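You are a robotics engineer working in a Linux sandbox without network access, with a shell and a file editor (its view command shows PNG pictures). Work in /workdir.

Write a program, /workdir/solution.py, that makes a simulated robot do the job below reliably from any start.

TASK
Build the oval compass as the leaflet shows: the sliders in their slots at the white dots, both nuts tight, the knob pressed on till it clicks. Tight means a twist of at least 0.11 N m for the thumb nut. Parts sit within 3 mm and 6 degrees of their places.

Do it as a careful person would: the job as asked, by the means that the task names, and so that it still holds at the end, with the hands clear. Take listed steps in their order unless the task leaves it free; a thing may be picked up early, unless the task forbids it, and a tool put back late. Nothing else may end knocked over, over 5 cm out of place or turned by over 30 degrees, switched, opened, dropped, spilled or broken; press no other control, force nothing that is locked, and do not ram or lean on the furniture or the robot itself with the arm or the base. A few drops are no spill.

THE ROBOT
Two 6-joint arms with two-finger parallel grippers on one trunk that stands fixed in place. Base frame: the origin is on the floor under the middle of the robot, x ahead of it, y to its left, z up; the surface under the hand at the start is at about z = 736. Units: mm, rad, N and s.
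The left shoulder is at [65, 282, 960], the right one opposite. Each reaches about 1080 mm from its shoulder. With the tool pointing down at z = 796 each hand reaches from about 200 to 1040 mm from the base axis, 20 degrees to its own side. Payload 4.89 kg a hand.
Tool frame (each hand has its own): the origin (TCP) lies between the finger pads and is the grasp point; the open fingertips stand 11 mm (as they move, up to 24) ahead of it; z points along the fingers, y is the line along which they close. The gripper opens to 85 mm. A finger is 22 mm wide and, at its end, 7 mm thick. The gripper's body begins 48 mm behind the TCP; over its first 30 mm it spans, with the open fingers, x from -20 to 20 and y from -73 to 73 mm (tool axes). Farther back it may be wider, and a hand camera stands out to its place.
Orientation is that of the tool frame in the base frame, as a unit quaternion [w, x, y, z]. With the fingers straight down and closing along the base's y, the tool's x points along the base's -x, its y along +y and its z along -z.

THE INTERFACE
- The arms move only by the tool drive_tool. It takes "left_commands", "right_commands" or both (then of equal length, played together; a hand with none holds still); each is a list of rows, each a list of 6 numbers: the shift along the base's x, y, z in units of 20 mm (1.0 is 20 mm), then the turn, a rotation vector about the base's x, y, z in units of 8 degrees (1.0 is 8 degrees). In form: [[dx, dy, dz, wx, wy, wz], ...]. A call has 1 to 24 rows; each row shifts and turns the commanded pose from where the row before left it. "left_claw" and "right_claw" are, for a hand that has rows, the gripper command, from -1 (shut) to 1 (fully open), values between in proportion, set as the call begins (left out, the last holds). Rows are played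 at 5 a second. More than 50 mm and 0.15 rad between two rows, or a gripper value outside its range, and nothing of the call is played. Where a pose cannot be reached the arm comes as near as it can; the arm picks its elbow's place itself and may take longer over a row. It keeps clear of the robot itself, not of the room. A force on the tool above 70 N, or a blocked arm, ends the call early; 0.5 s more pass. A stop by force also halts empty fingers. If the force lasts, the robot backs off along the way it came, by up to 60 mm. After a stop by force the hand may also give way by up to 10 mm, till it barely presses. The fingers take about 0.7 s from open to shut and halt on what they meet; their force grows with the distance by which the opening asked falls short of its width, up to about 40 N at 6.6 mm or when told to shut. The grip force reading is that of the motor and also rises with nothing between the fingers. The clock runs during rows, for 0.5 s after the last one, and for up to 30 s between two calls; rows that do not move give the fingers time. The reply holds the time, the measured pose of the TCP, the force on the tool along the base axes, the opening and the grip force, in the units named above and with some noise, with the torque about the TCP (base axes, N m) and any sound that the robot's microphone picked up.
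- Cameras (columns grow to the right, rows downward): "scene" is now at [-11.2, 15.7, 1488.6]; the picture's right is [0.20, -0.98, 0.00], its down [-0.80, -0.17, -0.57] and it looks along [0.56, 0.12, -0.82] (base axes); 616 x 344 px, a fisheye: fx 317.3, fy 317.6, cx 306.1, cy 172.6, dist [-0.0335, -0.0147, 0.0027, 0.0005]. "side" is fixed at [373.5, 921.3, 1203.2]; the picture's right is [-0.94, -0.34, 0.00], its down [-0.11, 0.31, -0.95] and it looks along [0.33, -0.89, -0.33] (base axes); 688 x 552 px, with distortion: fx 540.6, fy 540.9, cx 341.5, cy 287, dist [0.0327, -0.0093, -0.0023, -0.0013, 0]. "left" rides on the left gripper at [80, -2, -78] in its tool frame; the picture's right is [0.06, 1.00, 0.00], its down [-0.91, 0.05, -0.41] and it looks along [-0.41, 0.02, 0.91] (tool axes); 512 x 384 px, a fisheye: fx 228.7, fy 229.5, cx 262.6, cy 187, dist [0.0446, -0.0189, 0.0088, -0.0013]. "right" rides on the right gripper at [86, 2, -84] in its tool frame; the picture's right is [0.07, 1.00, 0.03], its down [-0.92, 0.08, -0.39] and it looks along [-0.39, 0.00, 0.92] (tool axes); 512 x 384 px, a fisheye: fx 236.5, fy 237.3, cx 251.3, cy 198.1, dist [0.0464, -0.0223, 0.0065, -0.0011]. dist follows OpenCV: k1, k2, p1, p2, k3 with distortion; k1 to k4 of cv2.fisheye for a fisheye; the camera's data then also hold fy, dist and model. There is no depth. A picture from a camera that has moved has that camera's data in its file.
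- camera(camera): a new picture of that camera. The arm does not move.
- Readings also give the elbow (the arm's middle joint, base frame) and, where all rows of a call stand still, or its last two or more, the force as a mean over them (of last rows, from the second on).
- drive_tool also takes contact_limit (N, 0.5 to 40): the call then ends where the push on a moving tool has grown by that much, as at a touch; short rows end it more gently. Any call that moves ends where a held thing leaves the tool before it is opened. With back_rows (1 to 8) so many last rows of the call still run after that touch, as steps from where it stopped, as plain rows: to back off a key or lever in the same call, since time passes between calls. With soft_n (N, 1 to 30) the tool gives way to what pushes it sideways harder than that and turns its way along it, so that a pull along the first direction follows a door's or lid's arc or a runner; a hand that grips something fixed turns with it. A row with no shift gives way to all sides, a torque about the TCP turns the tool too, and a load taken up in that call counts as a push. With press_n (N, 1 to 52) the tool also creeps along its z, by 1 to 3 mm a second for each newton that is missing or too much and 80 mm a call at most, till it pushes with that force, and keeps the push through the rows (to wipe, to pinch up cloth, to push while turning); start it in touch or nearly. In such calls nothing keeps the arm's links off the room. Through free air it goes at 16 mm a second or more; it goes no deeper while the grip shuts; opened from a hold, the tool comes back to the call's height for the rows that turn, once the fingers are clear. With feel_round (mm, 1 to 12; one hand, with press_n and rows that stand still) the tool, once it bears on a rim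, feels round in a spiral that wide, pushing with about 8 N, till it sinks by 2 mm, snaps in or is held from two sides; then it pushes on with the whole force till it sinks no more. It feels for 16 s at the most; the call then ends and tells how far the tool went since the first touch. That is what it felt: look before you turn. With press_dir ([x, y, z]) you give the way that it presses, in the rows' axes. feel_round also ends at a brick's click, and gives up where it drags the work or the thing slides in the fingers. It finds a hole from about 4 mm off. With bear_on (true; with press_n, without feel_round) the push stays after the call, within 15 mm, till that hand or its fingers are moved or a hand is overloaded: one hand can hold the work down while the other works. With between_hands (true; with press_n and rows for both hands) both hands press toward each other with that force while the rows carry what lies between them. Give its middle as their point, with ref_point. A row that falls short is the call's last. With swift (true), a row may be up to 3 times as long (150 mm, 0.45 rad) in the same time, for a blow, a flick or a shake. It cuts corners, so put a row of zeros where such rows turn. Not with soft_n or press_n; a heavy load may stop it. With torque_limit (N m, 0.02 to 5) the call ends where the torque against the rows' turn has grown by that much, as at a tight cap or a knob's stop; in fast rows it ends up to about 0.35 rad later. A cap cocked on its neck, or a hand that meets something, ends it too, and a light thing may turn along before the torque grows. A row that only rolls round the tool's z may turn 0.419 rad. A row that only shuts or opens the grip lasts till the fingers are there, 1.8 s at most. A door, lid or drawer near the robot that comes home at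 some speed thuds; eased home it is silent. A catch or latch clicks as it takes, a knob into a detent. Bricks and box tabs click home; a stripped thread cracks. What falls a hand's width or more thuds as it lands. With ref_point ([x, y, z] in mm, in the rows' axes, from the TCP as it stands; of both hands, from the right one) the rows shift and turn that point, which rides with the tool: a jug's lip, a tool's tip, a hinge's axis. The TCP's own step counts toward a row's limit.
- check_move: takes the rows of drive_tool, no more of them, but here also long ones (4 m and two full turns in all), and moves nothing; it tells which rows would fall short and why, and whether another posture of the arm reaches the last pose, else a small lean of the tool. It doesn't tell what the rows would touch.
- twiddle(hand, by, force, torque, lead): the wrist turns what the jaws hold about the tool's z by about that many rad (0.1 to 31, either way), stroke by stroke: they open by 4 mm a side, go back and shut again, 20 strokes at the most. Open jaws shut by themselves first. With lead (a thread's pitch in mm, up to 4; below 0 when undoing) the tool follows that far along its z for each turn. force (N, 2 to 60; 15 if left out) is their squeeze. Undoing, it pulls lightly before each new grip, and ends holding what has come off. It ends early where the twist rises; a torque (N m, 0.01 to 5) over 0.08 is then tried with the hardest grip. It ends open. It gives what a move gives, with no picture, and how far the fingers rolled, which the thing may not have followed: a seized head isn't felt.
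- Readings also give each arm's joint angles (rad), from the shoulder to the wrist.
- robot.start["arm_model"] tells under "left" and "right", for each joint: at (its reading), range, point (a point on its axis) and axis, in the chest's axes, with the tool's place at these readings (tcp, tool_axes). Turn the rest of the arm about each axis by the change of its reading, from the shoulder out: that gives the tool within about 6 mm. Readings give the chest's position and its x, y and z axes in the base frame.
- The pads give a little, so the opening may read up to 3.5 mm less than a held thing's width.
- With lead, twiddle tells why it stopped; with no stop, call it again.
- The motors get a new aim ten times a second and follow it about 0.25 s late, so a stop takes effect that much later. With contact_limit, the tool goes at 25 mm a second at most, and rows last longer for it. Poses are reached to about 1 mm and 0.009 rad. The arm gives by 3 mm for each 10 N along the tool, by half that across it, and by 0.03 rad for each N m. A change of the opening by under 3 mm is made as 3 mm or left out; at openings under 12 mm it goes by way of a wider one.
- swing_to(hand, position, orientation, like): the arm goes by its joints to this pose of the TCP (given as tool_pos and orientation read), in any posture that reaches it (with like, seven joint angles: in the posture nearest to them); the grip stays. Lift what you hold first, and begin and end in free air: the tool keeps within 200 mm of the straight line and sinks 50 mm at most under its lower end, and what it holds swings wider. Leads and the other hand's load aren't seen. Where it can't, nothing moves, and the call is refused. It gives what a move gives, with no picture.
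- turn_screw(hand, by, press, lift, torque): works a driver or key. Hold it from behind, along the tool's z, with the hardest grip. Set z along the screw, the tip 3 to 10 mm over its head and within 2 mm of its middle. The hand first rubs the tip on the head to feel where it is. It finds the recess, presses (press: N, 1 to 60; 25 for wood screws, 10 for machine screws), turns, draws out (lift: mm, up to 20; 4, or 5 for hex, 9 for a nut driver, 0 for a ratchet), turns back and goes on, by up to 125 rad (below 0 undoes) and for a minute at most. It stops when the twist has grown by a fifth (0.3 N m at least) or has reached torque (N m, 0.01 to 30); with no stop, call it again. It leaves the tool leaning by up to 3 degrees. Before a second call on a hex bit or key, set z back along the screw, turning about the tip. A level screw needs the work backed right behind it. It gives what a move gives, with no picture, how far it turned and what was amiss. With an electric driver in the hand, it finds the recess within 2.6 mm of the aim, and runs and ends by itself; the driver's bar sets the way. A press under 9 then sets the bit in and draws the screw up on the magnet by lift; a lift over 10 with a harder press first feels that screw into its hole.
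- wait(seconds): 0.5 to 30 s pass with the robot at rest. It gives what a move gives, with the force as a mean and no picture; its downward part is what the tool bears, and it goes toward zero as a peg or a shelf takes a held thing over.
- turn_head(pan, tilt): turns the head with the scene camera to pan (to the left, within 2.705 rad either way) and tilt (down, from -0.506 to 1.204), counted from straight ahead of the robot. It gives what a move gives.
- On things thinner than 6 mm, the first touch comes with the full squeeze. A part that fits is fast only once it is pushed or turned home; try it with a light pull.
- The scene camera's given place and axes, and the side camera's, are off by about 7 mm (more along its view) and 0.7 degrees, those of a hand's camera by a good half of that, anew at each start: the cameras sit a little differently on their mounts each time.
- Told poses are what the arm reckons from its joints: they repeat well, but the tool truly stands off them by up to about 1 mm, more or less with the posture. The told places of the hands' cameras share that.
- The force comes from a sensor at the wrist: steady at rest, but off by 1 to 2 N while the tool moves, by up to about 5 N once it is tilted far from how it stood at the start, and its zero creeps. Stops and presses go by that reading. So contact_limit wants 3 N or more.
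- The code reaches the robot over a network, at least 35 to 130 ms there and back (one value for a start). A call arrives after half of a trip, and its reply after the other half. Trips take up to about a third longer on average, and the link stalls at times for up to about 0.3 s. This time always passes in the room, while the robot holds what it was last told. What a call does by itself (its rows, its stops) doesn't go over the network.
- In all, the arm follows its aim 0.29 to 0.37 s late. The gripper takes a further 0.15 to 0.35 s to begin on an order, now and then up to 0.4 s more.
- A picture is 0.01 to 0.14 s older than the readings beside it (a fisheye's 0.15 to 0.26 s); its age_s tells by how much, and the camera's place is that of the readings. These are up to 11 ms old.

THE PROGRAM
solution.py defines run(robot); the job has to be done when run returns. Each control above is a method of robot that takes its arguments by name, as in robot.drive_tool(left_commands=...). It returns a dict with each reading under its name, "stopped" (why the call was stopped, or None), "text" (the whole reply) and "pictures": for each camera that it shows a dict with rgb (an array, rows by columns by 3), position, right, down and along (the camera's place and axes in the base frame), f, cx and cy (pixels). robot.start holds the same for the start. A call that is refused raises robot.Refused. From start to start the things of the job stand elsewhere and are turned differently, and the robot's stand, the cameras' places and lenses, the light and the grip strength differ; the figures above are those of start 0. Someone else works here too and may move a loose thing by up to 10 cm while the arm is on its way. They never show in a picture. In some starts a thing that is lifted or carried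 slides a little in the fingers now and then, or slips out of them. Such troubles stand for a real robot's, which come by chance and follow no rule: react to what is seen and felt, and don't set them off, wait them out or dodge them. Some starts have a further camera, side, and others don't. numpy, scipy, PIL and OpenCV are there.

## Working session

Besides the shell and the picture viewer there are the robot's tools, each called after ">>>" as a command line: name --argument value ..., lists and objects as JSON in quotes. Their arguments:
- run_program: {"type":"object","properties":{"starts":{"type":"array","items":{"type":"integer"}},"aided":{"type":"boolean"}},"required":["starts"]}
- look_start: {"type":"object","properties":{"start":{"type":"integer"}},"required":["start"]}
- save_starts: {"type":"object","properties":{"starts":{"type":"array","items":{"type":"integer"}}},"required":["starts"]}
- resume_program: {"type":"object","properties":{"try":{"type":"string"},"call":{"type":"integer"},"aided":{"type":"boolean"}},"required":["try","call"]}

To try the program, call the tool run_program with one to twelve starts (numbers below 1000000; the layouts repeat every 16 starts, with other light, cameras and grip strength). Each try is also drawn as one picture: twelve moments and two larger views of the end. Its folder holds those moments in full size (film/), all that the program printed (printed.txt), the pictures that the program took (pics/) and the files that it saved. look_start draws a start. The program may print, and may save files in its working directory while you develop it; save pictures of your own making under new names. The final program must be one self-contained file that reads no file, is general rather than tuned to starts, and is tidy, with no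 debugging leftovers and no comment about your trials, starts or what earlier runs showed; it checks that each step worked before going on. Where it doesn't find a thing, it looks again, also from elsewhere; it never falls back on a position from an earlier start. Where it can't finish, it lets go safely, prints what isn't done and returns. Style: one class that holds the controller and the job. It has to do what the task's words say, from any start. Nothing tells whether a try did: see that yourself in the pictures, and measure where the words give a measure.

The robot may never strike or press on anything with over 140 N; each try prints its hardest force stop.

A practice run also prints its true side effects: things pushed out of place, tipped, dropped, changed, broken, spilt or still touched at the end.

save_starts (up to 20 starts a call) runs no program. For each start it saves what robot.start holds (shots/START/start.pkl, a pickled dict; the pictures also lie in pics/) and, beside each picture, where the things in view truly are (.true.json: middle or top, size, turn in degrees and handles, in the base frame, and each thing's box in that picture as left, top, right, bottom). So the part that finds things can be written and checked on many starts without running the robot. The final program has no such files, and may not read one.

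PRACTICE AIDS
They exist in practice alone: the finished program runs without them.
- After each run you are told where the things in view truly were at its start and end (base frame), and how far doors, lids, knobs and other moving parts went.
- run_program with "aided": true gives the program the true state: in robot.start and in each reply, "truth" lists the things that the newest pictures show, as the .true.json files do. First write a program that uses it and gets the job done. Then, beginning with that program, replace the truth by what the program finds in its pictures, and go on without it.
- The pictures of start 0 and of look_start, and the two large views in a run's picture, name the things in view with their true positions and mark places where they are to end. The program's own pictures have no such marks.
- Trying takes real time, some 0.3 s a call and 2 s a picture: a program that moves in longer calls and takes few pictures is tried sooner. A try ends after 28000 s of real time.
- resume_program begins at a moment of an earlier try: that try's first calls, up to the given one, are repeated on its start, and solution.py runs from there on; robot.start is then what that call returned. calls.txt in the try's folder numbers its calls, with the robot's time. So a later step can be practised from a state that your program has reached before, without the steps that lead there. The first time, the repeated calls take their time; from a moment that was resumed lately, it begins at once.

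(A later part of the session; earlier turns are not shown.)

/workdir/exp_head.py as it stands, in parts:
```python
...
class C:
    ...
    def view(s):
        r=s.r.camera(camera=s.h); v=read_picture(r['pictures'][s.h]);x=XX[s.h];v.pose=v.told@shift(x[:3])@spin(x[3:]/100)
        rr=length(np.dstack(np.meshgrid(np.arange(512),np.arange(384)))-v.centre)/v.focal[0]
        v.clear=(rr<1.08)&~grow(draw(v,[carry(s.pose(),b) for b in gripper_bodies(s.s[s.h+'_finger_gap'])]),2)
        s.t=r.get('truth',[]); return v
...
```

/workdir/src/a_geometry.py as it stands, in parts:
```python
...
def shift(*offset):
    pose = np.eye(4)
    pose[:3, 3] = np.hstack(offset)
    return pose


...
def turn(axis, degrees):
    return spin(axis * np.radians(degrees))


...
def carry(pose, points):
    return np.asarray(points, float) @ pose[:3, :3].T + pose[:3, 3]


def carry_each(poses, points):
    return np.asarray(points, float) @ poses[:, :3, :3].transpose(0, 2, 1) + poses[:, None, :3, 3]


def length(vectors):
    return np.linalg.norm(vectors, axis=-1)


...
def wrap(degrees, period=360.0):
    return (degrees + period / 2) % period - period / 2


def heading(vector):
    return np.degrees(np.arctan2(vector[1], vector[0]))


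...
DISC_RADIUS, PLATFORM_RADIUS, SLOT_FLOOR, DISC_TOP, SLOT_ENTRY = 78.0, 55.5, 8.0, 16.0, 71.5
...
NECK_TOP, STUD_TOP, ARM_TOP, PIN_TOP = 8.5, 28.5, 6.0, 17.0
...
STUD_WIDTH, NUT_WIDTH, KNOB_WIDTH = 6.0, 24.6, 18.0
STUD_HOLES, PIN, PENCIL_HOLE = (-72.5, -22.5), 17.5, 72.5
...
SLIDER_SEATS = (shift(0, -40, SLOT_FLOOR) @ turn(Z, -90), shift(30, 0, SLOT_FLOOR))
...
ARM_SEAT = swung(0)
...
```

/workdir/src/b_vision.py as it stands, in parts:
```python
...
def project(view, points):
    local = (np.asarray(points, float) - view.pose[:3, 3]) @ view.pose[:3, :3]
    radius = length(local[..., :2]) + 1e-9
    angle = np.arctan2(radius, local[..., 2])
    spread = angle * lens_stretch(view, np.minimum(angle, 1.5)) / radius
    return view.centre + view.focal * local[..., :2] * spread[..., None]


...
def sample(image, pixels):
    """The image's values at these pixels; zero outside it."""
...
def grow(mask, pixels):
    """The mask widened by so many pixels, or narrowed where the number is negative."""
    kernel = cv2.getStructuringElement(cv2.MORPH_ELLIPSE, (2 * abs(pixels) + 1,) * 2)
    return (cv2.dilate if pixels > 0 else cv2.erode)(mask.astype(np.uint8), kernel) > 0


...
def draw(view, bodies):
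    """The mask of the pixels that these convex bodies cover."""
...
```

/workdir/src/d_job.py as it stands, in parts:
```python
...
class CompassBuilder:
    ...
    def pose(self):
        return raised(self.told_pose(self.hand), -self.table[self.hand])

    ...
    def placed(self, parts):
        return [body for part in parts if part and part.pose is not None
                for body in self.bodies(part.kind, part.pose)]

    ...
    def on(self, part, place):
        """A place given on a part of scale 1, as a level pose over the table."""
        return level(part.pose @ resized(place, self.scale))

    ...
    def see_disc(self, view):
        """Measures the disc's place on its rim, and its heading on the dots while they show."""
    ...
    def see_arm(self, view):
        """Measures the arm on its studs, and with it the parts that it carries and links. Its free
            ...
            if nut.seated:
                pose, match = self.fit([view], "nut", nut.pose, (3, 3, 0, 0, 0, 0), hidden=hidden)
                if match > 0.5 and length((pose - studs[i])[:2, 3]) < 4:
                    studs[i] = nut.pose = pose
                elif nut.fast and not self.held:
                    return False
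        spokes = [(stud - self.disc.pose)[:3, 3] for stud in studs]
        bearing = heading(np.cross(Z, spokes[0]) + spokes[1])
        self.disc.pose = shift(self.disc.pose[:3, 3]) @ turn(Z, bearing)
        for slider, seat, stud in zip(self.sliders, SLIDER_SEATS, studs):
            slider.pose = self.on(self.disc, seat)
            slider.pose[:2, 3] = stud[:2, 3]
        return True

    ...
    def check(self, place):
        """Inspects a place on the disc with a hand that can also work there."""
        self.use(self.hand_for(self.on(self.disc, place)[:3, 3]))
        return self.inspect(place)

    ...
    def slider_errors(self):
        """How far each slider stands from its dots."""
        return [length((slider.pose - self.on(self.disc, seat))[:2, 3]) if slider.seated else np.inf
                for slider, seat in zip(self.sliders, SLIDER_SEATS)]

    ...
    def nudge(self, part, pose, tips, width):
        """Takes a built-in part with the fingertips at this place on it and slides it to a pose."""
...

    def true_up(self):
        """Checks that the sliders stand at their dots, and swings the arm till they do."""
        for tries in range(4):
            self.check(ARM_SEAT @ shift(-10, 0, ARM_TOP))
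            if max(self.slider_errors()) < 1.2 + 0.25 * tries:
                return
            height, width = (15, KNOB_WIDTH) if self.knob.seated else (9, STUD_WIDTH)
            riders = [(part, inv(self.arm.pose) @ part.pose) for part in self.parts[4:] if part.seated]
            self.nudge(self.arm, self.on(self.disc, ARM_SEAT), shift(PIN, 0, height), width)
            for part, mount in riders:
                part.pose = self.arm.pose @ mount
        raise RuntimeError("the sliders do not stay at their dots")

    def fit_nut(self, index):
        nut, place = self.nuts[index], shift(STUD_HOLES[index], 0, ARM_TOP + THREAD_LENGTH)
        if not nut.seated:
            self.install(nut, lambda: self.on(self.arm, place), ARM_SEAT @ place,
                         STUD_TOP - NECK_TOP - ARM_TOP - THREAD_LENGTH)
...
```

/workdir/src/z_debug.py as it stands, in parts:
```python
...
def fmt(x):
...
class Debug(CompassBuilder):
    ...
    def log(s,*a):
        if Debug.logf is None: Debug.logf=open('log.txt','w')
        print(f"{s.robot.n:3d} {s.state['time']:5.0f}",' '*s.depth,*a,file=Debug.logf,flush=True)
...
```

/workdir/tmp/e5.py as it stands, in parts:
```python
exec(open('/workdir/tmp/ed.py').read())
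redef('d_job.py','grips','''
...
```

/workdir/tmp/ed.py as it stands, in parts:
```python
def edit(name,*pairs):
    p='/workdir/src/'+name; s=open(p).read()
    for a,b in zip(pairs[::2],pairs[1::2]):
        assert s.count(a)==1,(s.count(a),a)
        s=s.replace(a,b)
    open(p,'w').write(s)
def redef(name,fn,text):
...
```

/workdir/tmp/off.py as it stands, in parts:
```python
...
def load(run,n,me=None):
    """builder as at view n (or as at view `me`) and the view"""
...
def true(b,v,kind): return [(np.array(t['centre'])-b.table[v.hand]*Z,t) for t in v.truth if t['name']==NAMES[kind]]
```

```bash
cd /workdir && sed -n 960,1040p src/d_job.py; cat src/c_search.py
```

```text
                         PIN_TOP - ARM_TOP)
            self.knob.seated = True
            self.let_go()
            self.knob.pose = self.on(self.arm, place)
        for _ in range(3):
            if not self.knob.fast:
                self.confirm(self.knob, place)
                self.press_knob()
        self.true_up()

    def press_knob(self):
        """Presses on the knob with shut fingers, harder each time, till it clicks."""
        top = self.upright(self.on(self.knob, shift(0, 0, KNOB_TOP))[:3, 3] + tip_length(0) * Z)
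        self.travel(raised(top, 14), gap=0)
        self.align(raised(top, 8))
        if not 0.5 < self.probe(raised(top, -5), 1.5) < 10:
            raise RuntimeError("the knob is not on its pin")
        for force in (20, 30, 40, 52):
            if not self.clicked:
                self.drive([STILL] * 6, press_n=force)
        self.unload()
        self.rise(25)
        self.knob.fast = self.clicked

    def fit_pencil(self):
        place = shift(PENCIL_HOLE, 0, ARM_TOP - COLLAR_FOOT)
        if not self.pencil.seated:
            self.install(self.pencil, lambda: self.on(self.arm, place),
                         ARM_SEAT @ shift(40, 0, ARM_TOP), COLLAR_FOOT)
            self.pencil.seated = True
            self.let_go()
            self.pencil.pose = self.on(self.arm, place)
        self.confirm(self.pencil, shift(PENCIL_HOLE - 15, 0, ARM_TOP))
        self.true_up()

    # ------------------------------------------------------------ the job

    def recover(self):
        """Leaves the hand empty and clear of the work."""
        if self.held and self.held is not self.disc:
            self.put_down()
        else:
            self.let_go()

    def attempt(self, name, step, *arguments):
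        """Tries a step till it works, with a new look round now and then; tells whether it did."""
        for tries in range(TRIES + 1):
            self.retrying = tries > 0
            try:
                if self.retrying:
                    self.recover()
                if tries % 5 == 4 and step != self.park:
                    self.survey()
                if tries < TRIES:
                    step(*arguments)
                    return True
            except (RuntimeError, self.robot.Refused) as trouble:
                print(f"{name}: {trouble}")
        return False

    def build(self):
        steps = [("disc", self.lay_out_disc), ("first slider", self.fit_slider, 0),
                 ("second slider", self.fit_slider, 1), ("arm", self.fit_arm),
                 ("first nut", self.fit_nut, 0), ("second nut", self.fit_nut, 1),
                 ("knob", self.fit_knob), ("pencil", self.fit_pencil)]
        self.attempt("making room", self.park)
        self.hand = HANDS[1]
        while steps and self.attempt(*steps[0]):
            del steps[0]
        self.attempt("hands clear", self.park)
        undone = [step[0] for step in steps] or ["the knob's click"] * (not self.knob.fast)
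        print("Not done: " + ", ".join(undone) if undone else "The compass is built.")


def run(robot):
    CompassBuilder(robot).build()
# ---------------------------------------------------------------- finding things

def overlap(view, bodies, patch):
    """How well the bodies' outline covers a patch of pixels once their middles coincide (from 0
    to 1), and by how many pixels it has to shift for that."""
    corners = [project(view, body) for body in bodies]
    origin = np.vstack(corners).min(0) - 2
    width, height = np.minimum(np.vstack(corners).max(0) - origin + 3, 600).astype(int)
    canvas = np.zeros((height, width), np.uint8)
    for points in corners:
        points = points - origin + 0.4 * unit(points.mean(0) - points)
        cv2.fillConvexPoly(canvas, cv2.convexHull(np.round(points * 8).astype(np.int32)), 1, shift=3)
    moments = cv2.moments(canvas)
    offset = patch.mean(0) - origin - np.array([moments["m10"], moments["m01"]]) / moments["m00"]
    cells = np.clip(np.round(patch - origin - offset).astype(int), 0, (width - 1, height - 1))
    shared = canvas[cells[:, 1], cells[:, 0]].sum(dtype=float)
    return shared / (moments["m00"] + len(patch) - shared), offset


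def surroundings(patch):
    around = patch + 5 * unit(patch - patch.mean(0))
    return around[cKDTree(patch).query(around)[0] > 2]


def guess_poses(view, patch, kind, scale):
    """For each way in which a part of this kind can rest: how well it explains the patch, and in
    what pose. The best comes first."""
    bodies, middle = coloured(kind, scale), middle_of(kind) * scale
    bearing = heading(np.linalg.eigh(np.cov(at_height(view, patch, 8)[:, :2].T))[1][:, 1])
    shine = np.median(view.shine[patch[:, 1], patch[:, 0]])
    doubt = 0.4 * abs(shine - np.clip(shine, *SHINE.get(kind, (-9, 9))))
    perches = PERCHES.get(kind, []) if sample(view.teal, surroundings(patch)).mean() > 0.35 else []
    guesses = []
    for rest in (resized(rest, scale) for rest in RESTS[kind] + perches):
        height = carry(rest, middle)[2]
        spot = at_height(view, patch.mean(0), height)
        is_round = SYMMETRY[kind] < 90 and abs(rest[2, 2]) > 0.9
        poses = [shift(spot) @ turn(Z, bearing + angle) @ shift(-carry(rest, middle)) @ rest
                 for angle in range(0, 1 if is_round else 360, 15)]
        score, offset, pose = max(((*overlap(view, [carry(pose, body) for body in bodies], patch), pose)
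                                   for pose in poses), key=first)
        better_spot = at_height(view, patch.mean(0) + offset, height)
        guesses.append((score - doubt, shift(better_spot - spot) @ pose))
    return sorted(guesses, key=first, reverse=True)


def sightings(view, kind, scale, hidden=()):
    """The ways in which patches of the view may be a part of this kind. Each has a score, a pose,
    the place of the part's middle in that pose, and all poses that are likely for its patch."""
    collar = view.masks["nut"][0] & (kind == "pencil")
    ground = np.maximum(view.table | view.teal | collar, 0.5 * view.masks["arm"][0])
    shown = view.clear & ~grow(draw(view, hidden), 1)
    found = []
    for mask in view.masks[kind]:
        solid = grow(grow(grow(mask & shown, 1), -2), 1)
        for patch in patches(ndimage.binary_fill_holes(solid), 25):
            distance = length(at_height(view, patch.mean(0), 8) - view.pose[:3, 3])
            if (not AREA[kind][0] < len(patch) * (distance / view.focal[0]) ** 2 < AREA[kind][1]
                    or sample(mask, patch).mean() < 0.6):
                continue
            guesses = guess_poses(view, patch, kind, scale)
            guesses = [guess for guess in guesses if in_zone(guess[1][:3, 3])]
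            if not guesses or kind in RIVAL and (
                    guess_poses(view, patch, RIVAL[kind], scale)[0][0] > guesses[0][0] + 0.03):
                continue
            apart = min(1.0, 0.4 + sample(ground, surroundings(patch)).mean())
            guesses = [guess for guess in guesses if guess[0] > guesses[0][0] - 0.2]
            found += [SimpleNamespace(score=apart * score + 0.04 * (pose[2, 2] > 0.9), pose=pose,
                                      place=carry(pose, middle_of(kind) * scale),
                                      guesses=[other for _, other in guesses])
                      for score, pose in guesses]
    return found


def bore_evidence(view, pose, scale):
    """Above zero where a knob in this pose shows a dark bore in its foot, or none in its top."""
    facing = unit(view.pose[:3, 3] - pose[:3, 3]) @ pose[:3, 2]
    rings = [carry(pose, circle(radius, KNOB_TOP * (facing > 0)) * scale) for radius in (1.2, 5)]
    middle, around = sample(view.tint[..., 2], project(view, np.array(rings))).mean(1)
    return -facing * (max(around - middle, 0) - 0.1 * facing ** 2)


def in_zone(places):
    """Whether these places lie on the part of the table that is the kit's."""
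    return np.all((places[..., :2] > (330, -480)) & (places[..., :2] < (1170, 480)), axis=-1)


def meeting_point(eyes, places):
    """The point nearest to the lines of sight from these eyes through these places."""
    across = [np.eye(3) - np.outer(ray, ray) for ray in unit(np.subtract(places, eyes))]
    pull = 1e-4 * np.eye(3)
    return np.linalg.solve(sum(across) + pull, sum(map(np.dot, across, eyes)) + pull @ places[-1])


def sight_disc(view):
    """The likeliest teal circle of the disc's size: its middle, its scale and how much of it shows."""
    pixels = project(view, CELLS + SLOT_FLOOR * Z)
    teal, table = sample(view.teal, pixels), sample(view.table, pixels)
    spread = CELL * np.hypot(*np.mgrid[-22:23, -22:23])
    inner, ring = (np.float32(zone / zone.sum()) for zone in (spread < 74, np.abs(spread - 98) < 10))
    votes = cv2.filter2D(teal - 2 * table, -1, inner) + cv2.filter2D(0.3 * table - teal, -1, ring)
    centre = CELLS[np.unravel_index(votes.argmax(), votes.shape)]
    radii, spokes = np.arange(50, 105, 0.5), circle(1, 0, count=120)
    lines = project(view, centre + SLOT_FLOOR * Z + spokes[:, None] * radii[:, None])
    ends = (sample(view.teal, lines)[:, :-10] > 0.5) & (sample(view.table, lines)[:, 10:] > 0.5)
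    edge = (centre + spokes * (ends * radii[:-10]).max(1)[:, None])[ends.any(1), :2]
    if len(edge) < 25:
        return SimpleNamespace(score=0.0)
    fit = least_squares(lambda c: length(edge - c[:2]) - c[2], np.r_[centre[:2], DISC_RADIUS],
                        loss="cauchy")
    scale = fit.x[2] / DISC_RADIUS
    return SimpleNamespace(score=votes.max() * np.mean(np.abs(fit.fun) < 3) * (abs(scale - 1) < 0.18),
                           place=np.r_[fit.x[:2], 0], scale=scale)


def sight_dots(view, centre):
    """The pixels at the middles of the white dots that show whole on a disc at this place."""
    grey = view.rgb @ np.float32([0.3, 0.59, 0.11])
    dots = []
    for patch in patches(~view.teal, 8):
        if len(patch) > 400:
            continue
        flat = at_height(view, patch, DISC_TOP)[:, :2]
        radii = 2 * np.sqrt(np.abs(np.linalg.eigvalsh(np.cov(flat.T))))
        if radii[0] < 2 or radii[1] > 5.8 or not 22 < length(flat.mean(0) - centre[:2]) < 54:
            continue
        spot = np.zeros_like(view.teal)
        spot[patch[:, 1], patch[:, 0]] = True
        near, ring = grow(spot, 1), grow(spot, 3) & ~grow(spot, 1)
        low, high = np.median(grey[ring]), np.percentile(grey[spot], 80)
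        if high > 1.1 * low and view.teal[ring].mean() > 0.9:
            weights = np.clip(((grey[near] - low) / (high - low) - 0.2) / 0.6, 0, 1)
            dots.append(weights @ np.argwhere(near)[:, ::-1] / weights.sum())
    return np.reshape(dots, (-1, 2))


def fit_dots(pose, dots, scale):
    """The disc's pose, near this one, at which its dots lie at these places. It stays as it is
    where fewer than two of them fit."""
    places = np.r_[(dots - pose[:3, 3])[:, :2] @ (1, 1j), 0]
    pattern = np.r_[DOTS[:, :2] @ (scale, 1j * scale), 0]
    misses = np.abs(np.exp(1j * np.radians(np.arange(360)))[:, None, None] * pattern - places[:, None])
    best = misses[np.minimum(misses.min(2), 5).sum(1).argmin()]
    fits = best.min(1) < 2
    if fits.sum() < 3:
        return pose
    places, pattern = places[fits], pattern[best.argmin(1)][fits]
    angle = np.angle(np.sum((places - places.mean()) * (pattern - pattern.mean()).conj()))
    centre = places.mean() - np.exp(1j * angle) * pattern.mean()
    return shift(pose[:3, 3] + (centre.real, centre.imag, 0)) @ spin(angle * Z)


def fit_mount(views):
    """From views of the disc: how the camera truly sits against its told pose, where the dots are
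    (in the frame of the told poses) and how many sightings of them agree with that."""
    marks, seen = [], []
    for view in views:
        disc = sight_disc(view)
        for pixel in sight_dots(view, disc.place) if disc.score > 0.3 else ():
            place = at_height(view, pixel, DISC_TOP)
            same = [i for i, mark in enumerate(marks) if length(place - disc.place - mark[0]) < 10]
            if not same:
                marks.append((place - disc.place, carry(view.told @ inv(view.pose), place)))
            seen.append((inv(view.told), (same + [len(marks) - 1])[0], pixel))
    if len(seen) < 6:
        return np.eye(4), np.zeros((0, 3)), 0.0
    into_camera, which, pixels = (np.array(column) for column in zip(*seen))
    lens = SimpleNamespace(**vars(views[0]))
    guess = np.r_[np.zeros(6), np.ravel([mark[1] for mark in marks])]
    slack = np.r_[[5] * 3, [0.008] * 3, [50] * 3 * len(marks)]

    def misses(values):
        lens.pose = shift(values[:3]) @ spin(values[3:6])
        dots = np.c_[values[6:].reshape(-1, 3), np.ones(len(marks))][which]
        local = np.einsum("nij,nj->ni", into_camera, dots)[:, :3]
        return np.r_[(project(lens, local) - pixels).ravel(), 0.15 * (values - guess) / slack]

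    fit = least_squares(misses, guess, x_scale=slack, loss="soft_l1", f_scale=0.5)
    fit = least_squares(misses, fit.x, x_scale=slack, loss="cauchy", f_scale=0.3)
    good = length(misses(fit.x)[:pixels.size].reshape(-1, 2)) < 0.7
    sure = np.bincount(which[good], minlength=len(marks)) >= 4
    return lens.pose, fit.x[6:].reshape(-1, 3)[sure], good.mean()


# ---------------------------------------------------------------- room to move

CELL, MAP_CORNER = 5.0, np.array([250.0, -600.0])
CELLS = np.dstack([*(np.mgrid[:200, :240] * CELL + MAP_CORNER[:, None, None]), np.zeros((200, 240))])
LEVELS = np.float32([0, 6, 12, 18, 25, 33, 42, 52, 65, 80, 100, 125, 160, 200, 320])
LOOSE_HEIGHT = LEVELS[6]  # of a thing that has come to lie where the table was bare


def heights_seen(views, known):
    """How high things other than the `known` bodies can at most stand on each cell of the table:
    where a line of sight ends on the bare table, there is nothing on it."""
    places = CELLS + LEVELS[:, None, None, None] * Z
    free = places[..., 2] == LEVELS[-1]
    for view in views:
        bare = grow(grow(view.table | grow(draw(view, known), 4) & view.clear, 1), -3)
        free |= sample(bare, project(view, places)) > 0.5
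    return LEVELS[free.argmax(0)]


def with_bodies(heights, bodies):
    heights = heights.copy()
    for body in bodies:
        corners = np.round((body[:, :2] - MAP_CORNER)[:, ::-1] / CELL * 8).astype(np.int32)
        covered = cv2.fillConvexPoly(np.zeros_like(heights), cv2.convexHull(corners), 1, shift=3)
        heights = np.maximum(heights, covered * np.float32(body[:, 2].max()))
    return heights


def tops(heights, margin, places):
    """The height of what stands within the margin of each of these places."""
    kernel = cv2.getStructuringElement(cv2.MORPH_ELLIPSE, (2 * int(margin / CELL) + 1,) * 2)
    cells = np.clip(np.round((places[..., :2] - MAP_CORNER) / CELL).astype(int), 0,
                    np.subtract(heights.shape, 1))
    return cv2.dilate(heights, kernel)[cells[..., 0], cells[..., 1]]


def depths_in(heights, margin, poses, points):
    """How deep each point, at each pose, lies under the top of what stands within the margin."""
    places = carry_each(poses, points)
    return tops(heights, margin, places) - places[..., 2]


def detour(hand, heights, margin, poses):
    """A straight way, bent so that it passes over less of what stands on the table."""
    shares = np.linspace(0, 1, len(poses))
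    aside = unit(np.cross(Z, (poses[-1] - poses[0])[:3, 3]))
    bends = np.array([np.interp(shares, (0, peak, 1), (0, size, 0))[:, None] * aside
                      for peak in (0.2, 0.5, 0.8) for size in range(-150, 151, 15)])
    ways = np.tile(poses, (len(bends), 1, 1, 1))
    ways[..., :3, 3] += bends
    toil = 8 + tops(heights, margin, ways[..., :3, 3]) + 500 * ~in_reach(hand, ways)
    return ways[np.argmin(toil.mean(1) * length(np.diff(ways[..., :3, 3], axis=1)).sum(1))]


def crowding(heights, poses, points, margins=(0, 10, 20)):
    """A cost for each pose that grows the nearer its points come to what stands on the table."""
    return sum(weight * length(np.clip(depths_in(heights, margin, poses, points), 0, 15))
               for margin, weight in zip(margins, (1.0, 0.25, 0.08)))


def effort(hand, heights, poses, gap):
    """What speaks against each of these tool poses; infinite where it is out of reach."""
    costs = crowding(heights, poses, hand_points(gap)) + 1.5 * roll_of(hand, poses) ** 2
    return np.where(in_reach(hand, poses), costs, np.inf)
```

```bash
cd /workdir && cat tmp/off.py tmp/s1.py src/z_debug.py tmp/ed.py
```

```text
exec(open('/workdir/tmp/dev.py').read())
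import gzip
np.set_printoptions(suppress=True,linewidth=200)
def raw(run,n):
    d=pickle.load(gzip.open(glob.glob(f'/workdir/runs/{run}/v{n:03d}.pkl')[0]))
    d['pic']['rgb']=cv2.imdecode(d['pic']['rgb'],1); return d
def load(run,n,me=None):
    """builder as at view n (or as at view `me`) and the view"""
    d=raw(run,n); m=d['me'] if me is None else raw(run,me)['me']
    b=CompassBuilder.__new__(CompassBuilder); vars(b).update(m); b.heights=b.heights.astype(np.float32)
    if 'dots_used' in m:
        b.calibrated={h for h,n in m['dots_used'].items() if n}; b.work_place=b.disc.pose; b.retrying=b.clicked=False
        for p in b.parts: p.fast=getattr(p,'tight',False)
    b.state=d['state']; b.hand=d['hand']
    b.robot=SimpleNamespace(camera=lambda camera:{'pictures':{camera:d['pic']}})
    v=b.snap(); v.truth=d['truth']; v.call=d['call']; return b,v
def P(x): return f"<{x[:3,3].round(1)} h{heading(x[:3,0]):.1f} t{angle_between(x[:3,2],Z):.1f}>"
def classes(v):
    im=np.zeros(v.rgb.shape,np.uint8);im[v.clear]=110
    im[v.table]=PAL['table']; im[v.teal]=PAL['teal']; im[v.masks['pencil'][0]&v.clear]=PAL['green']
    for k,c in(('nut','dark'),('slider','light'),('arm','warm')): im[v.masks[k][0]&v.clear]=PAL[c]
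    return im
NAMES={'disc':'slotted disc','slider':'stud slider','arm':'drawing arm','nut':'thumb nut','knob':'guide knob','pencil':'collared pencil'}
def nviews(run): return len(glob.glob(f'/workdir/runs/{run}/v*.pkl'))
def crop(v,p,im=None,half=40,size=200,text=''):
    c=project(v,p); s=size/2/half
    o=cv2.warpAffine((v.rgb if im is None else im).astype(np.uint8),np.array([[s,0,size/2-s*c[0]],[0,s,size/2-s*c[1]]]),(size,size),flags=cv2.INTER_CUBIC)[::-1,::-1].copy()
    cv2.putText(o,text,(2,12),0,0.4,(255,255,0)); return o
def true(b,v,kind): return [(np.array(t['centre'])-b.table[v.hand]*Z,t) for t in v.truth if t['name']==NAMES[kind]]
exec(open('/workdir/tmp/off.py').read())
ims=[]
for r in (312,313,315,317,318,320):
    run=f'042_start{r}'
    for n in (nviews(run)-1,nviews(run)-2):
        b,v=load(run,n); b.see_disc(v); b.see_arm(v)
        g=np.dstack([*np.meshgrid(np.arange(-80,80,0.5),np.arange(80,-80,-0.5)),np.full((320,320),DISC_TOP)])
        im=sample(v.rgb,project(v,carry(b.disc.pose,g*b.scale))).astype(np.uint8).copy()
        e=carry(inv(b.disc.pose),v.pose[:3,3]).round()
        cv2.putText(im,f'{r} {e}',(2,12),0,0.4,(255,255,0)); ims.append(im)
save('tmp/x.png',ims,4)


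CHAOS=()
OVER=85
import pickle, time, traceback, gzip
np.set_printoptions(suppress=True)
NAMES={'disc':'slotted disc','slider':'stud slider','arm':'drawing arm','nut':'thumb nut','knob':'guide knob','pencil':'collared pencil'}
def fmt(x):
    if isinstance(x,SimpleNamespace):
        if hasattr(x,'kind'): return x.kind
        if hasattr(x,'rest'): return f"grip(lean {180-angle_between(x.tool[:3,2],Z):.0f} cost {x.cost:.1f} direct {getattr(x,'direct',None)} at {carry(x.tool,24*Z).round(1)})"
        if hasattr(x,'score'): return f"sight({x.score:.2f} {x.place.round()})"
        if hasattr(x,'rgb'): return f"v{x.n}"
        return 'ns'
    if isinstance(x,np.ndarray):
        if x.shape==(4,4): return f"<{x[:3,3].round(1)} h{heading(x[:3,0]):.1f} t{angle_between(x[:3,2],Z):.1f}>"
        return str(x.round(1)) if x.size<8 else 'arr'
    if isinstance(x,(tuple,list)): return '('+', '.join(map(fmt,x))+')' if len(x)<7 else f'[{len(x)}]'
    if isinstance(x,float): return f'{x:.2f}'
    return 'fn' if callable(x) else str(x)
class Spy:
    def __init__(s,r): s.r=r; s.start=r.start; s.Refused=r.Refused; s.n=0; s.truth=[]
    def __getattr__(s,k):
        def f(**kw):
            out=getattr(s.r,k)(**kw); s.n+=1
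            if k=='camera': s.truth=out.get('truth') or []; s.pic=out['pictures'][kw['camera']]
            return out
        return f
class Debug(CompassBuilder):
    depth=0; nv=0; logf=None
    def log(s,*a):
        if Debug.logf is None: Debug.logf=open('log.txt','w')
        print(f"{s.robot.n:3d} {s.state['time']:5.0f}",' '*s.depth,*a,file=Debug.logf,flush=True)
    def versus(s,part):
        if part.pose is None: return f'{part.kind} None'
        c=np.vstack(s.bodies(part.kind)); lo=c.min(0)*(1,1,0); m=carry(part.pose,(lo+c.max(0))/2)+s.table[s.hand]*Z
        ts=[t for t in s.robot.truth if t['name']==NAMES[part.kind]]
        if not ts: return f'{part.kind} {fmt(part.pose)}'
        t=min(ts,key=lambda t:length(m-t['centre']))
        return f"{part.kind} {fmt(part.pose)} ERR {(m-t['centre']).round(1)} true yaw {t['yaw']} tilt {t['tilt']}"
    def snap(s):
        v=super().snap(); v.n=Debug.nv; Debug.nv+=1
        pic=dict(s.robot.pic); pic['rgb']=cv2.imencode('.png',np.asarray(pic['rgb'],np.uint8))[1]
        pickle.dump(dict(pic=pic,hand=s.hand,state={k:x for k,x in s.state.items() if k!='pictures'},truth=s.robot.truth,call=s.robot.n,
            me={k:(x.astype(np.uint8) if k=='heights' else x) for k,x in vars(s).items() if k not in('robot','state','depth')}),gzip.open(f'v{v.n:03d}.pkl','wb',1))
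        s.log(f'snap v{v.n}',s.hand,fmt(s.pose())); return v
    def drive(s,rows,gap=None,**k):
        try:
            if CHAOS and s.held and s.held.kind in CHAOS and not k and len(rows)>5:
                if not hasattr(Debug,'rng'): Debug.rng=np.random.default_rng(int(abs(s.robot.start['pictures']['left']['f'])*1000)); Debug.done=[]
                xy=s.held.pose[:2,3]+20*np.cumsum(np.array(rows)[:,:2],0)
                ok=[j for j in range(1,len(rows)-3) if length(xy[j]-s.disc.pose[:2,3])<OVER and length(xy[j]-xy[0])>3]
                if ok and not any(p is s.held for p in Debug.done) and Debug.rng.random()<0.5:
                    Debug.done.append(s.held); i=int(Debug.rng.choice(ok)); print('CHAOS',s.held.kind,s.robot.n)
                    super().drive(rows[:i]); super().drive(rows[i:i+4],s.reading('finger_gap')+5); super().drive([STILL]*2,0); rows=rows[i+4:]+[STILL]
            return super().drive(rows,gap,**k)
        finally:
            if k or s.state['stopped'] or s.state.get('heard') or gap==0: s.log('drive',len(rows),gap and round(gap,1),k,fmt(s.pose()),'F',s.reading('ft_force'),'M',s.reading('moment')[2],'gap',s.reading('finger_gap'),(s.state['stopped'] or '')[:70],s.state.get('heard') or '')
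def spy(name,after=None):
    def f(s,*a,**k):
        s.depth+=1
        try: out=getattr(CompassBuilder,name)(s,*a,**k)
        except RuntimeError as e:
            s.depth-=1; s.log(name,fmt(a),'RAISED',e); raise
        s.depth-=1; s.log(name,fmt(a),'->',fmt(out),after(s,*a) if after else ''); return out
    setattr(Debug,name,f)
for n in 'choose_grip probe insert put_down nudge tighten true_up lay_out_disc fit_slider fit_arm fit_nut fit_knob fit_pencil sight_part recover grasp best_work_place set_aside slide_disc confirm stroke free_spot shove'.split(): spy(n)
spy('fit'); spy('align',lambda s,p:f'off {s.off_by(p):.2f}')
spy('measure',lambda s,p,*a:s.versus(p)); spy('see_disc',lambda s,v:s.versus(s.disc))
spy('see_slider',lambda s,v,p,*a:s.versus(p)+fmt(s.slider_errors())); spy('see_arm',lambda s,v:s.versus(s.arm)+fmt(s.slider_errors()))
spy('see_held',lambda s,*v:s.versus(s.held))
spy('calibrate',lambda s,h:f"{s.mount[h][:3,3].round(2)} {(cv2.Rodrigues(s.mount[h][:3,:3])[0].ravel()*100).round(2)} table {s.table[h]:.2f} k {s.scale:.4f} ")
spy('survey',lambda s:'\n      '+'\n      '.join(s.versus(p) for p in s.parts))
def run(robot):
    t=time.time(); b=Debug(Spy(robot))
    try: b.build()
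    except Exception: b.log(traceback.format_exc()); print('CRASH',traceback.format_exc()[-300:])
    finally: print('views',Debug.nv,'real',round(time.time()-t),'cpu',round(time.process_time()))
def edit(name,*pairs):
    p='/workdir/src/'+name; s=open(p).read()
    for a,b in zip(pairs[::2],pairs[1::2]):
        assert s.count(a)==1,(s.count(a),a)
        s=s.replace(a,b)
    open(p,'w').write(s)
def redef(name,fn,text):
    import re
    p='/workdir/src/'+name; s=open(p).read()
    m=re.search(r'^( *)def '+fn+r'\(',s,re.M); ind=m.group(1)
    e=re.compile(r'\n(\n+) {0,%d}\S'%len(ind)).search(s,m.end())
    end=e.start()+1 if e else len(s.rstrip('\n'))+1
    s=s[:m.start()]+text.strip('\n')+'\n'+s[end:] if text else s[:m.start()]+s[end:].lstrip('\n')
    open(p,'w').write(s)
```

```bash
cd /workdir && ls runs | tail -40 | tr '\n' ' '; ls runs/042_start320 | grep -v '^v' ; cat tmp/dev.py | head -40; grep -E "see_arm|true_up|nudge" runs/042_start320/log.txt | cut -c1-200 | tail -20
```

```text
033_start217 033_start218 034_start209 035_start209 035_start210 035_start211 035_start212 035_start213 035_start214 035_start217 035_start218 036_start300 036_start301 036_start302 036_start303 036_start304 036_start305 036_start306 036_start307 036_start308 036_start309 036_start310 036_start311 037_start306 038_start306 039_start306 040_start306 041_start307 042_start312 042_start313 042_start314 042_start315 042_start316 042_start317 042_start318 042_start319 042_start320 042_start321 042_start322 042_start323 calls.txt
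film
film.png
log.txt
pics
printed.txt
solution.py
import sys,glob,pickle,json,os
src=''.join(open(f).read() for f in sorted(glob.glob('/workdir/src/[a-y]_*.py')))
exec(compile(src,'sol','exec'))
def q2T(p,q):
    T=shift(p);T[:3,:3]=Rotation.from_quat([q[1],q[2],q[3],q[0]]).as_matrix();return T
def save(name,ims,cols=3):
    ims=list(ims)
    while len(ims)%cols: ims.append(np.zeros_like(ims[0]))
    cv2.imwrite(name,np.vstack([np.hstack(ims[i:i+cols]) for i in range(0,len(ims),cols)])[...,::-1].astype(np.uint8))
PAL=dict(table=(40,70,40),light=(255,255,255),dark=(140,60,200),green=(0,255,0),teal=(0,200,220),warm=(255,130,0))
def classes(v):
    im=np.zeros(v.rgb.shape,np.uint8);im[v.clear]=110
    for k,c in PAL.items(): im[v.masks[k]]=c
    return im
def overlay(v,bodies,pose,holes=(),size=300,half=None):
    placed=[carry(pose,b) for b in bodies]
    _,px,_,_=outline(v,placed,[carry(pose,h) for h in holes],1.0)
    c=(px.min(0)+px.max(0))/2; half=half or np.ptp(px,axis=0).max()/2+10; s=size/2/half
    M=np.array([[s,0,size/2-s*c[0]],[0,s,size/2-s*c[1]]])
    im=v.rgb.copy(); im[grow(v.clear,1)&~v.clear]=(0,0,255)
    im=cv2.warpAffine(im,M,(size,size),flags=cv2.INTER_CUBIC).clip(0,255).astype(np.uint8)
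    for p in px*s+M[:,2]: cv2.circle(im,tuple(np.round(p).astype(int)),1,(255,0,255),-1)
    return im[::-1,::-1].copy()
172   365   nudge (slider, <[720.   76.6   8.5] h57.6 t0.0>, <[ 0.  0. 12.] h90.0 t0.0>, 6.00) -> None 
192   411    see_arm (v53) -> True arm <[711.4  98.6  17.7] h111.4 t0.1>(0.81, 0.39)
192   411   true_up () -> None 
202   429   see_arm (v56) -> True arm <[710.7  99.3  17.5] h111.2 t0.5>(0.17, 0.12)
274   596    see_arm (v57) -> True arm <[709.3  98.8  17.7] h112.3 t0.1>(0.45, 0.21)
274   596   true_up () -> None 
285   619   see_arm (v60) -> True arm <[709.6  98.   18. ] h112.2 t0.7>(0.75, 0.66)
353   773    see_arm (v61) -> True arm <[709.4  96.8  18. ] h115.1 t0.7>(1.98, 1.13)
359   787    nudge (arm, <[709.3  98.1  17.6] h113.2 t0.0>, <[17.5  0.   9. ] h0.0 t0.0>, 6.00) -> None 
361   791    see_arm (v62) -> True arm <[708.6  97.7  18. ] h113.7 t0.7>(0.16, 0.47)
361   791   true_up () -> None 
372   813   see_arm (v65) -> True arm <[708.7  98.1  17.8] h113.7 t0.4>(0.23, 0.35)
382   833    see_arm (v66) -> True arm <[708.3  96.6  17.9] h114.9 t0.6>(0.88, 0.15)
391   850    see_arm (v67) -> True arm <[708.4  97.6  17.9] h114.3 t0.6>(0.36, 0.38)
391   850   true_up () -> None 
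404   885   see_arm (v70) -> True arm <[708.8  96.6  17.4] h114.0 t0.6>(0.77, 0.47)
414   907    see_arm (v71) -> True arm <[708.7  96.4  17.4] h114.7 t0.6>(0.28, 0.32)
416   909    see_arm (v72) -> True arm <[708.1  97.2  17.5] h114.7 t0.4>(0.08, 0.28)
416   909   true_up () -> None 
```

```bash
cd /workdir && grep -l "see_arm.*ERR" runs/*/log.txt | tr '\n' ' '; grep -h "see_disc.*ERR" runs/033_start217/log.txt | tail -3;  grep -h "see_arm.*ERR" runs/033_start217/log.txt | tail -3
```

```text
runs/019_start14/log.txt runs/021_start0/log.txt runs/021_start1/log.txt runs/021_start3/log.txt runs/021_start4/log.txt runs/021_start5/log.txt runs/021_start6/log.txt runs/021_start7/log.txt runs/024_start0/log.txt runs/024_start1/log.txt runs/024_start12/log.txt runs/024_start13/log.txt runs/024_start2/log.txt runs/024_start4/log.txt runs/024_start7/log.txt runs/024_start8/log.txt runs/025_start0/log.txt runs/026_start34/log.txt runs/026_start35/log.txt runs/026_start36/log.txt runs/026_start37/log.txt runs/026_start38/log.txt runs/026_start41/log.txt runs/026_start42/log.txt runs/026_start43/log.txt runs/026_start46/log.txt runs/026_start47/log.txt runs/029_start101/log.txt runs/029_start107/log.txt runs/029_start109/log.txt runs/029_start110/log.txt runs/029_start112/log.txt runs/029_start14/log.txt runs/029_start22/log.txt runs/029_start25/log.txt runs/030_start201/log.txt runs/030_start208/log.txt runs/033_start211/log.txt runs/033_start213/log.txt runs/033_start217/log.txt runs/033_start218/log.txt runs/035_start209/log.txt runs/035_start211/log.txt runs/035_start214/log.txt runs/035_start217/log.txt runs/035_start218/log.txt runs/041_start307/log.txt 260   580   see_disc (v67) -> True disc <[530.9 174.3  -0. ] h151.1 t0.0> ERR [0.9 0.3 0.6] true yaw 151.0 tilt 0
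314   707    see_disc (v68) -> True disc <[529.  174.5  -0. ] h152.0 t0.0> ERR [0.  0.5 0.6] true yaw 149.0 tilt 0
322   725    see_disc (v69) -> True disc <[529.  174.6  -0. ] h148.2 t0.0> ERR [0.  0.6 0.6] true yaw 149.0 tilt 0
260   580   see_arm (v67) -> True arm <[486.2 178.4  15.4] h-155.1 t0.9> ERR [1.1 0.3 0.5] true yaw -155.0 tilt 1(0.47, 0.29)
314   707    see_arm (v68) -> True arm <[486.6 180.6  15.6] h-155.9 t0.2> ERR [0.6 0.6 0.7] true yaw -156.0 tilt 1(2.45, 1.47)
322   725    see_arm (v69) -> True arm <[485.1 182.2  15.6] h-158.7 t0.3> ERR [1.  0.2 0.7] true yaw -159.0 tilt 1(0.92, 0.53)
```

```bash
cd /workdir && cat > tmp/s2.py <<'EOF'
exec(open('/workdir/tmp/off.py').read())
import re
def profile(view,pose,k,clear):
    ys=np.arange(-9,9.1,0.25); out=[]
    for a in (90,180):
        pts=carry(pose@turn(Z,a),k*np.array([[(r,y,DISC_TOP) for r in range(14,52)] for y in ys]))
        px=project(view,pts); w=sample(clear,px).min(0)>0.9
        if w.sum()<10: out.append((np.nan,)*4); continue
        g=sample(view.tint[...,2],px)[:,w].mean(1); d=np.gradient(g)
        i,j=np.abs(d[:30]).argmax(),43+np.abs(d[43:]).argmax()
        out.append((ys[i],ys[j],d[i]*4,d[j]*4))
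    return np.round(out,2).ravel()
cases=[]
for f in sorted(glob.glob('runs/0[23]*/log.txt'))+glob.glob('runs/041*/log.txt'):
    if int(f[5:8])<26: continue
    ns=[int(m) for m in re.findall(r'see_arm \(v(\d+)\) -> True.*ERR',open(f).read())]
    cases+=[(f.split('/')[1],n) for n in ns[-4:]]
print(len(cases))
keep=[]
for run,n in cases:
    try:
        b,v=load(run,n); ok=b.see_disc(v) and b.see_arm(v)
    except Exception as e: print(run,n,'ERR',repr(e)); continue
    t=true(b,v,'disc')
    if not ok or not t: continue
    clear=v.clear&~grow(draw(v,b.placed(b.parts[1:])),3)
    keep.append((run,n,b.disc.pose,b.arm.pose,b.scale,clear,t[0],true(b,v,'arm'),true(b,v,'slider')))
    if len(keep)%3==0: print(run,n,round(wrap(heading(b.disc.pose[:3,0])-t[0][1]['yaw']),1),profile(v,b.disc.pose,b.scale,clear))
pickle.dump(keep,open('tmp/s2.pkl','wb'))
EOF
python tmp/s2.py
```

```text
117
026_start34 71 -0.8 [-5.25  5.   -0.11  0.4  -5.    5.5  -0.15  0.2 ]
026_start35 66 -0.8 [-4.75  4.75 -0.13  0.63 -4.5   5.5  -0.13  0.35]
026_start36 72 0.8 [-6.    5.   -0.06  0.24 -5.5   4.75 -0.17  0.14]
026_start36 131 0.8 [-5.75  4.75 -0.12  0.24 -5.5   5.   -0.18  0.12]
026_start37 89 0.5 [-5.    4.5  -0.33  0.66 -5.25  5.   -0.17  0.33]
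026_start38 71 0.1 [-5.25  4.5  -0.15  0.82 -5.    5.   -0.2   0.5 ]
026_start41 66 1.0 [-5.75  4.75 -0.08  0.23 -5.75  4.75 -0.15  0.13]
026_start41 71 1.1 [-5.75  4.75 -0.07  0.24 -5.75  4.5  -0.15  0.12]
026_start42 68 -0.7 [-5.    5.25 -0.12  0.33 -4.75  5.75 -0.12  0.19]
026_start43 71 -0.4 [-5.25  4.25 -0.23  0.45 -5.25  4.75 -0.19  0.29]
026_start46 65 0.9 [-5.75  4.   -0.14  0.66 -5.5   4.5  -0.19  0.45]
026_start46 68 1.4 [-6.    4.75 -0.09  0.31 -5.5   4.75 -0.24  0.23]
026_start47 94 -1.0 [-1.75  5.5  -0.02  0.28 -5.25  5.75 -0.08  0.11]
029_start101 92 -0.5 [-5.    4.5  -0.17  0.83 -5.25  4.75 -0.11  0.33]
029_start107 66 -0.5 [-5.    5.5  -0.13  0.27 -5.    5.75 -0.12  0.17]
029_start107 71 -0.6 [-4.75  5.5  -0.14  0.29 -4.75  5.75 -0.12  0.17]
029_start109 88 -0.4 [-5.25  5.   -0.05  0.34 -5.    5.5  -0.1   0.12]
029_start110 58 -0.8 [-5.    5.25 -0.15  0.39 -4.75  5.25 -0.18  0.31]
029_start112 68 -0.3 [-5.    5.5  -0.16  0.31 -5.25  5.5  -0.11  0.22]
029_start112 73 0.2 [-5.5   5.   -0.11  0.55 -5.75  5.25 -0.11  0.25]
029_start14 68 -0.9 [-4.5   5.75 -0.12  0.27 -4.5   5.75 -0.19  0.21]
029_start22 70 1.1 [-5.75  4.   -0.16  0.77 -5.5   4.5  -0.18  0.48]
029_start25 65 1.3 [-6.    4.5  -0.04  0.18 -5.75  4.5  -0.11  0.1 ]
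029_start25 70 1.2 [-6.    4.5  -0.04  0.18 -5.75  4.75 -0.11  0.1 ]
030_start201 89 -0.1 [-5.75  4.75 -0.08  0.35 -5.5   5.   -0.17  0.19]
030_start208 81 -0.5 [nan nan nan nan nan nan nan nan]
033_start211 57 -0.8 [-4.5   5.5  -0.24  0.37 -4.5   5.25 -0.21  0.38]
033_start213 63 -0.7 [-5.25  5.25 -0.11  0.37 -5.25  5.5  -0.12  0.23]
033_start217 67 1.0 [-5.5   4.75 -0.23  0.25 -5.5   5.   -0.46  0.19]
033_start218 83 0.8 [-5.5   4.75 -0.13  0.41 -5.5   5.   -0.13  0.26]
033_start218 102 0.4 [-5.25  5.   -0.18  0.31 -5.25  5.25 -0.12  0.15]
035_start209 154 -0.9 [-5.    4.75 -0.15  0.26 -5.    4.75 -0.2   0.21]
035_start211 90 0.8 [-5.25  4.25 -0.16  0.48 -5.25  4.5  -0.15  0.33]
035_start214 134 0.2 [-5.25  4.5  -0.18  0.7  -5.25  4.75 -0.18  0.51]
035_start214 137 1.1 [-6.    4.5  -0.11  0.32 -5.5   4.75 -0.22  0.27]
035_start217 95 0.6 [-5.75  4.25 -0.07  0.23 -5.75  4.5  -0.12  0.14]
035_start218 134 -0.5 [-5.25  5.   -0.13  0.46 -5.    5.25 -0.13  0.29]
041_start307 12 1.2 [-5.75  4.25 -0.13  0.51 -5.5   4.75 -0.15  0.4 ]
041_start307 24 0.5 [-5.5   5.25 -0.08  0.24 -5.    5.5  -0.16  0.18]
```

```bash
cd /workdir && cat > tmp/s3.py <<'EOF'
exec(open('/workdir/tmp/off.py').read())
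keep=pickle.load(open('tmp/s2.pkl','rb'))
def fit_slots(view, pose, scale, clear, W=5.1, d=0.6, r0=16):
    lips = [carry(turn(Z, slot), [[(r, side * (W + out), DISC_TOP) for r in range(r0, 53)]
                                  for out in (d, -d)]) for slot in (90, 180) for side in (1, -1)]
    poses = pose @ [turn(Z, angle) for angle in np.linspace(-5, 5, 101)]
    pixels = project(view, carry_each(poses, scale * np.hstack(lips).reshape(-1, 3))).reshape(len(poses),2,-1,2)
    shows = sample(clear, pixels).min((0,1)) > 0.9
    light = sample(view.tint[..., 2], pixels)
    votes = ((light[:,0]-light[:,1])*shows).sum(1)
    return poses[np.argmax(votes)], votes.max(), shows.sum()
res={}
for run,n,dp,ap,k,clear,t,ta,ts in keep:
    b,v=load(run,n)
    res.setdefault('studs',[]).append(wrap(heading(dp[:3,0])-t[1]['yaw']))
    for W in (4.9,5.1,5.3):
      for d in (0.4,0.8):
        for r0 in (16,32):
          p,s,c=fit_slots(v,dp,k,clear,W,d,r0)
          if c<30: 
              if (W,d,r0)==(5.1,0.8,16): print(run,n,c)
              continue
          res.setdefault((W,d,r0),[]).append(wrap(heading(p[:3,0])-t[1]['yaw']))
for kk,x in res.items(): print(kk,len(x),np.round([np.mean(x),np.std(x),np.abs(x).max()],2))
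EOF
python tmp/s3.py
```

```text
studs 117 [-0.03  0.76  1.5 ]
(4.9, 0.4, 16) 117 [-0.    0.44  1.03]
(4.9, 0.4, 32) 111 [0.01 0.41 0.92]
(4.9, 0.8, 16) 117 [0.04 0.44 1.03]
(4.9, 0.8, 32) 111 [0.05 0.41 0.92]
(5.1, 0.4, 16) 117 [-0.14  0.42  1.23]
(5.1, 0.4, 32) 111 [-0.1   0.4   1.03]
(5.1, 0.8, 16) 117 [-0.09  0.41  1.13]
(5.1, 0.8, 32) 110 [-0.08  0.4   1.03]
(5.3, 0.4, 16) 117 [-0.26  0.42  1.43]
(5.3, 0.4, 32) 111 [-0.21  0.39  1.23]
(5.3, 0.8, 16) 117 [-0.22  0.42  1.43]
(5.3, 0.8, 32) 110 [-0.18  0.4   1.13]
```

```bash
cd /workdir && cp -r src tmp/src_042 && cat > tmp/e.py <<'EOF'
exec(open('/workdir/tmp/ed.py').read())
edit('c_search.py','''def fit_mount(views):''','''def fit_slots(view, pose, scale, hidden):
    """The disc's pose, turned a little from this one, at which its two free slots show darkest
    against their lips."""
    lips = [carry(turn(Z, slot), [(radius, side * width, DISC_TOP) for radius in range(16, 53)])
            for width in (5.6, 4.4) for slot in (90, 180) for side in (1, -1)]
    angles = np.linspace(-5, 5, 101)
    poses = pose @ [turn(Z, angle) for angle in angles]
    pixels = project(view, carry_each(poses, scale * np.vstack(lips))).reshape(len(poses), 2, -1, 2)
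    shows = sample(view.clear & ~grow(draw(view, hidden), 3), pixels).min((0, 1)) > 0.9
    lip, slot = sample(view.tint[..., 2], pixels).transpose(1, 0, 2)
    return poses[np.argmax((lip - slot) @ shows - 0.2 * np.abs(angles))]


def fit_mount(views):''')
edit('d_job.py','''        self.disc.pose = shift(self.disc.pose[:3, 3]) @ turn(Z, bearing)
''','''        self.disc.pose = fit_slots(view, shift(self.disc.pose[:3, 3]) @ turn(Z, bearing), self.scale,
                                   self.placed(self.parts[3:]))
''')
redef('d_job.py','true_up','''
    def true_up(self):
        """Checks that the sliders stand at their dots, and the pencil where that puts it, and swings
        the arm till they do."""
        pencil_seat = ARM_SEAT @ shift(PENCIL_HOLE, 0, 0)
        for allowed, allowed_at_end in ((1.6, 1.5), (1.8, 1.8), (2.0, 2.2), (2.2, 2.6), (2.4, 3.0)):
            self.check(ARM_SEAT @ shift(-10, 0, ARM_TOP))
            astray = self.pencil.seated and self.distance(self.pencil, pencil_seat) > allowed_at_end
            if max(self.slider_errors()) < allowed and not astray:
                return
            height, width = (15, KNOB_WIDTH) if self.knob.seated else (9, STUD_WIDTH)
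            riders = [(part, inv(self.arm.pose) @ part.pose) for part in self.parts[4:] if part.seated]
            self.nudge(self.arm, self.on(self.disc, ARM_SEAT), shift(PIN, 0, height), width)
            for part, mount in riders:
                part.pose = self.arm.pose @ mount
        raise RuntimeError("the arm does not stay where the dots put it")
''')
EOF
python tmp/e.py; grep -n "slider_errors" src/*.py
```

```text
src/d_job.py:512:    def slider_errors(self):
src/d_job.py:852:                    or self.slider_errors()[index] > (run_in - 5) * self.scale and tries > 0):
src/d_job.py:855:            if self.slider_errors()[index] < 0.8 + 0.2 * tries:
src/d_job.py:883:            if max(self.slider_errors()) < allowed and not astray:
src/z_debug.py:70:spy('see_slider',lambda s,v,p,*a:s.versus(p)+fmt(s.slider_errors())); spy('see_arm',lambda s,v:s.versus(s.arm)+fmt(s.slider_errors()))
```

```bash
cd /workdir && cat > tmp/e.py <<'EOF'
exec(open('/workdir/tmp/ed.py').read())
redef('d_job.py','slider_errors','''
    def astray(self, part, seat):
        """How far a part stands from its seat on the disc, seen from above."""
        return length((part.pose - self.on(self.disc, seat))[:2, 3])
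''')
edit('d_job.py','or self.slider_errors()[index] >','or self.astray(slider, seat) >','if self.slider_errors()[index] <','if self.astray(slider, seat) <')
redef('d_job.py','true_up','''
    def true_up(self):
        """Checks that the sliders stand at their dots, and swings the arm till they do. The pencil,
        once it is in, shows their error enlarged."""
        marks = [*zip(self.sliders, SLIDER_SEATS), (self.pencil, ARM_SEAT @ shift(PENCIL_HOLE, 0, 0))]
        for tries in range(5):
            self.check(ARM_SEAT @ shift(-10, 0, ARM_TOP))
            if all(self.astray(part, seat) < 1.6 + 0.25 * tries for part, seat in marks if part.seated):
                return
            height, width = (15, KNOB_WIDTH) if self.knob.seated else (9, STUD_WIDTH)
            riders = [(part, inv(self.arm.pose) @ part.pose) for part in self.parts[4:] if part.seated]
            self.nudge(self.arm, self.on(self.disc, ARM_SEAT), shift(PIN, 0, height), width)
            for part, mount in riders:
                part.pose = self.arm.pose @ mount
        raise RuntimeError("the sliders do not stay at their dots")
''')
s=open('src/z_debug.py').read()
s=s.replace('fmt(s.slider_errors())','errs(s)').replace('class Spy:','''def errs(s): return fmt([float(s.astray(p,q)) for p,q in [*zip(s.sliders,SLIDER_SEATS),(s.pencil,ARM_SEAT@shift(PENCIL_HOLE,0,0))] if p.seated])+f' disc h{heading(s.disc.pose[:3,0]):.1f}'
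class Spy:''')
open('src/z_debug.py','w').write(s)
EOF
python tmp/e.py; ./mk.sh; awk 'length>104' src/[a-d]*.py
```

```text
1924 solution.py
```

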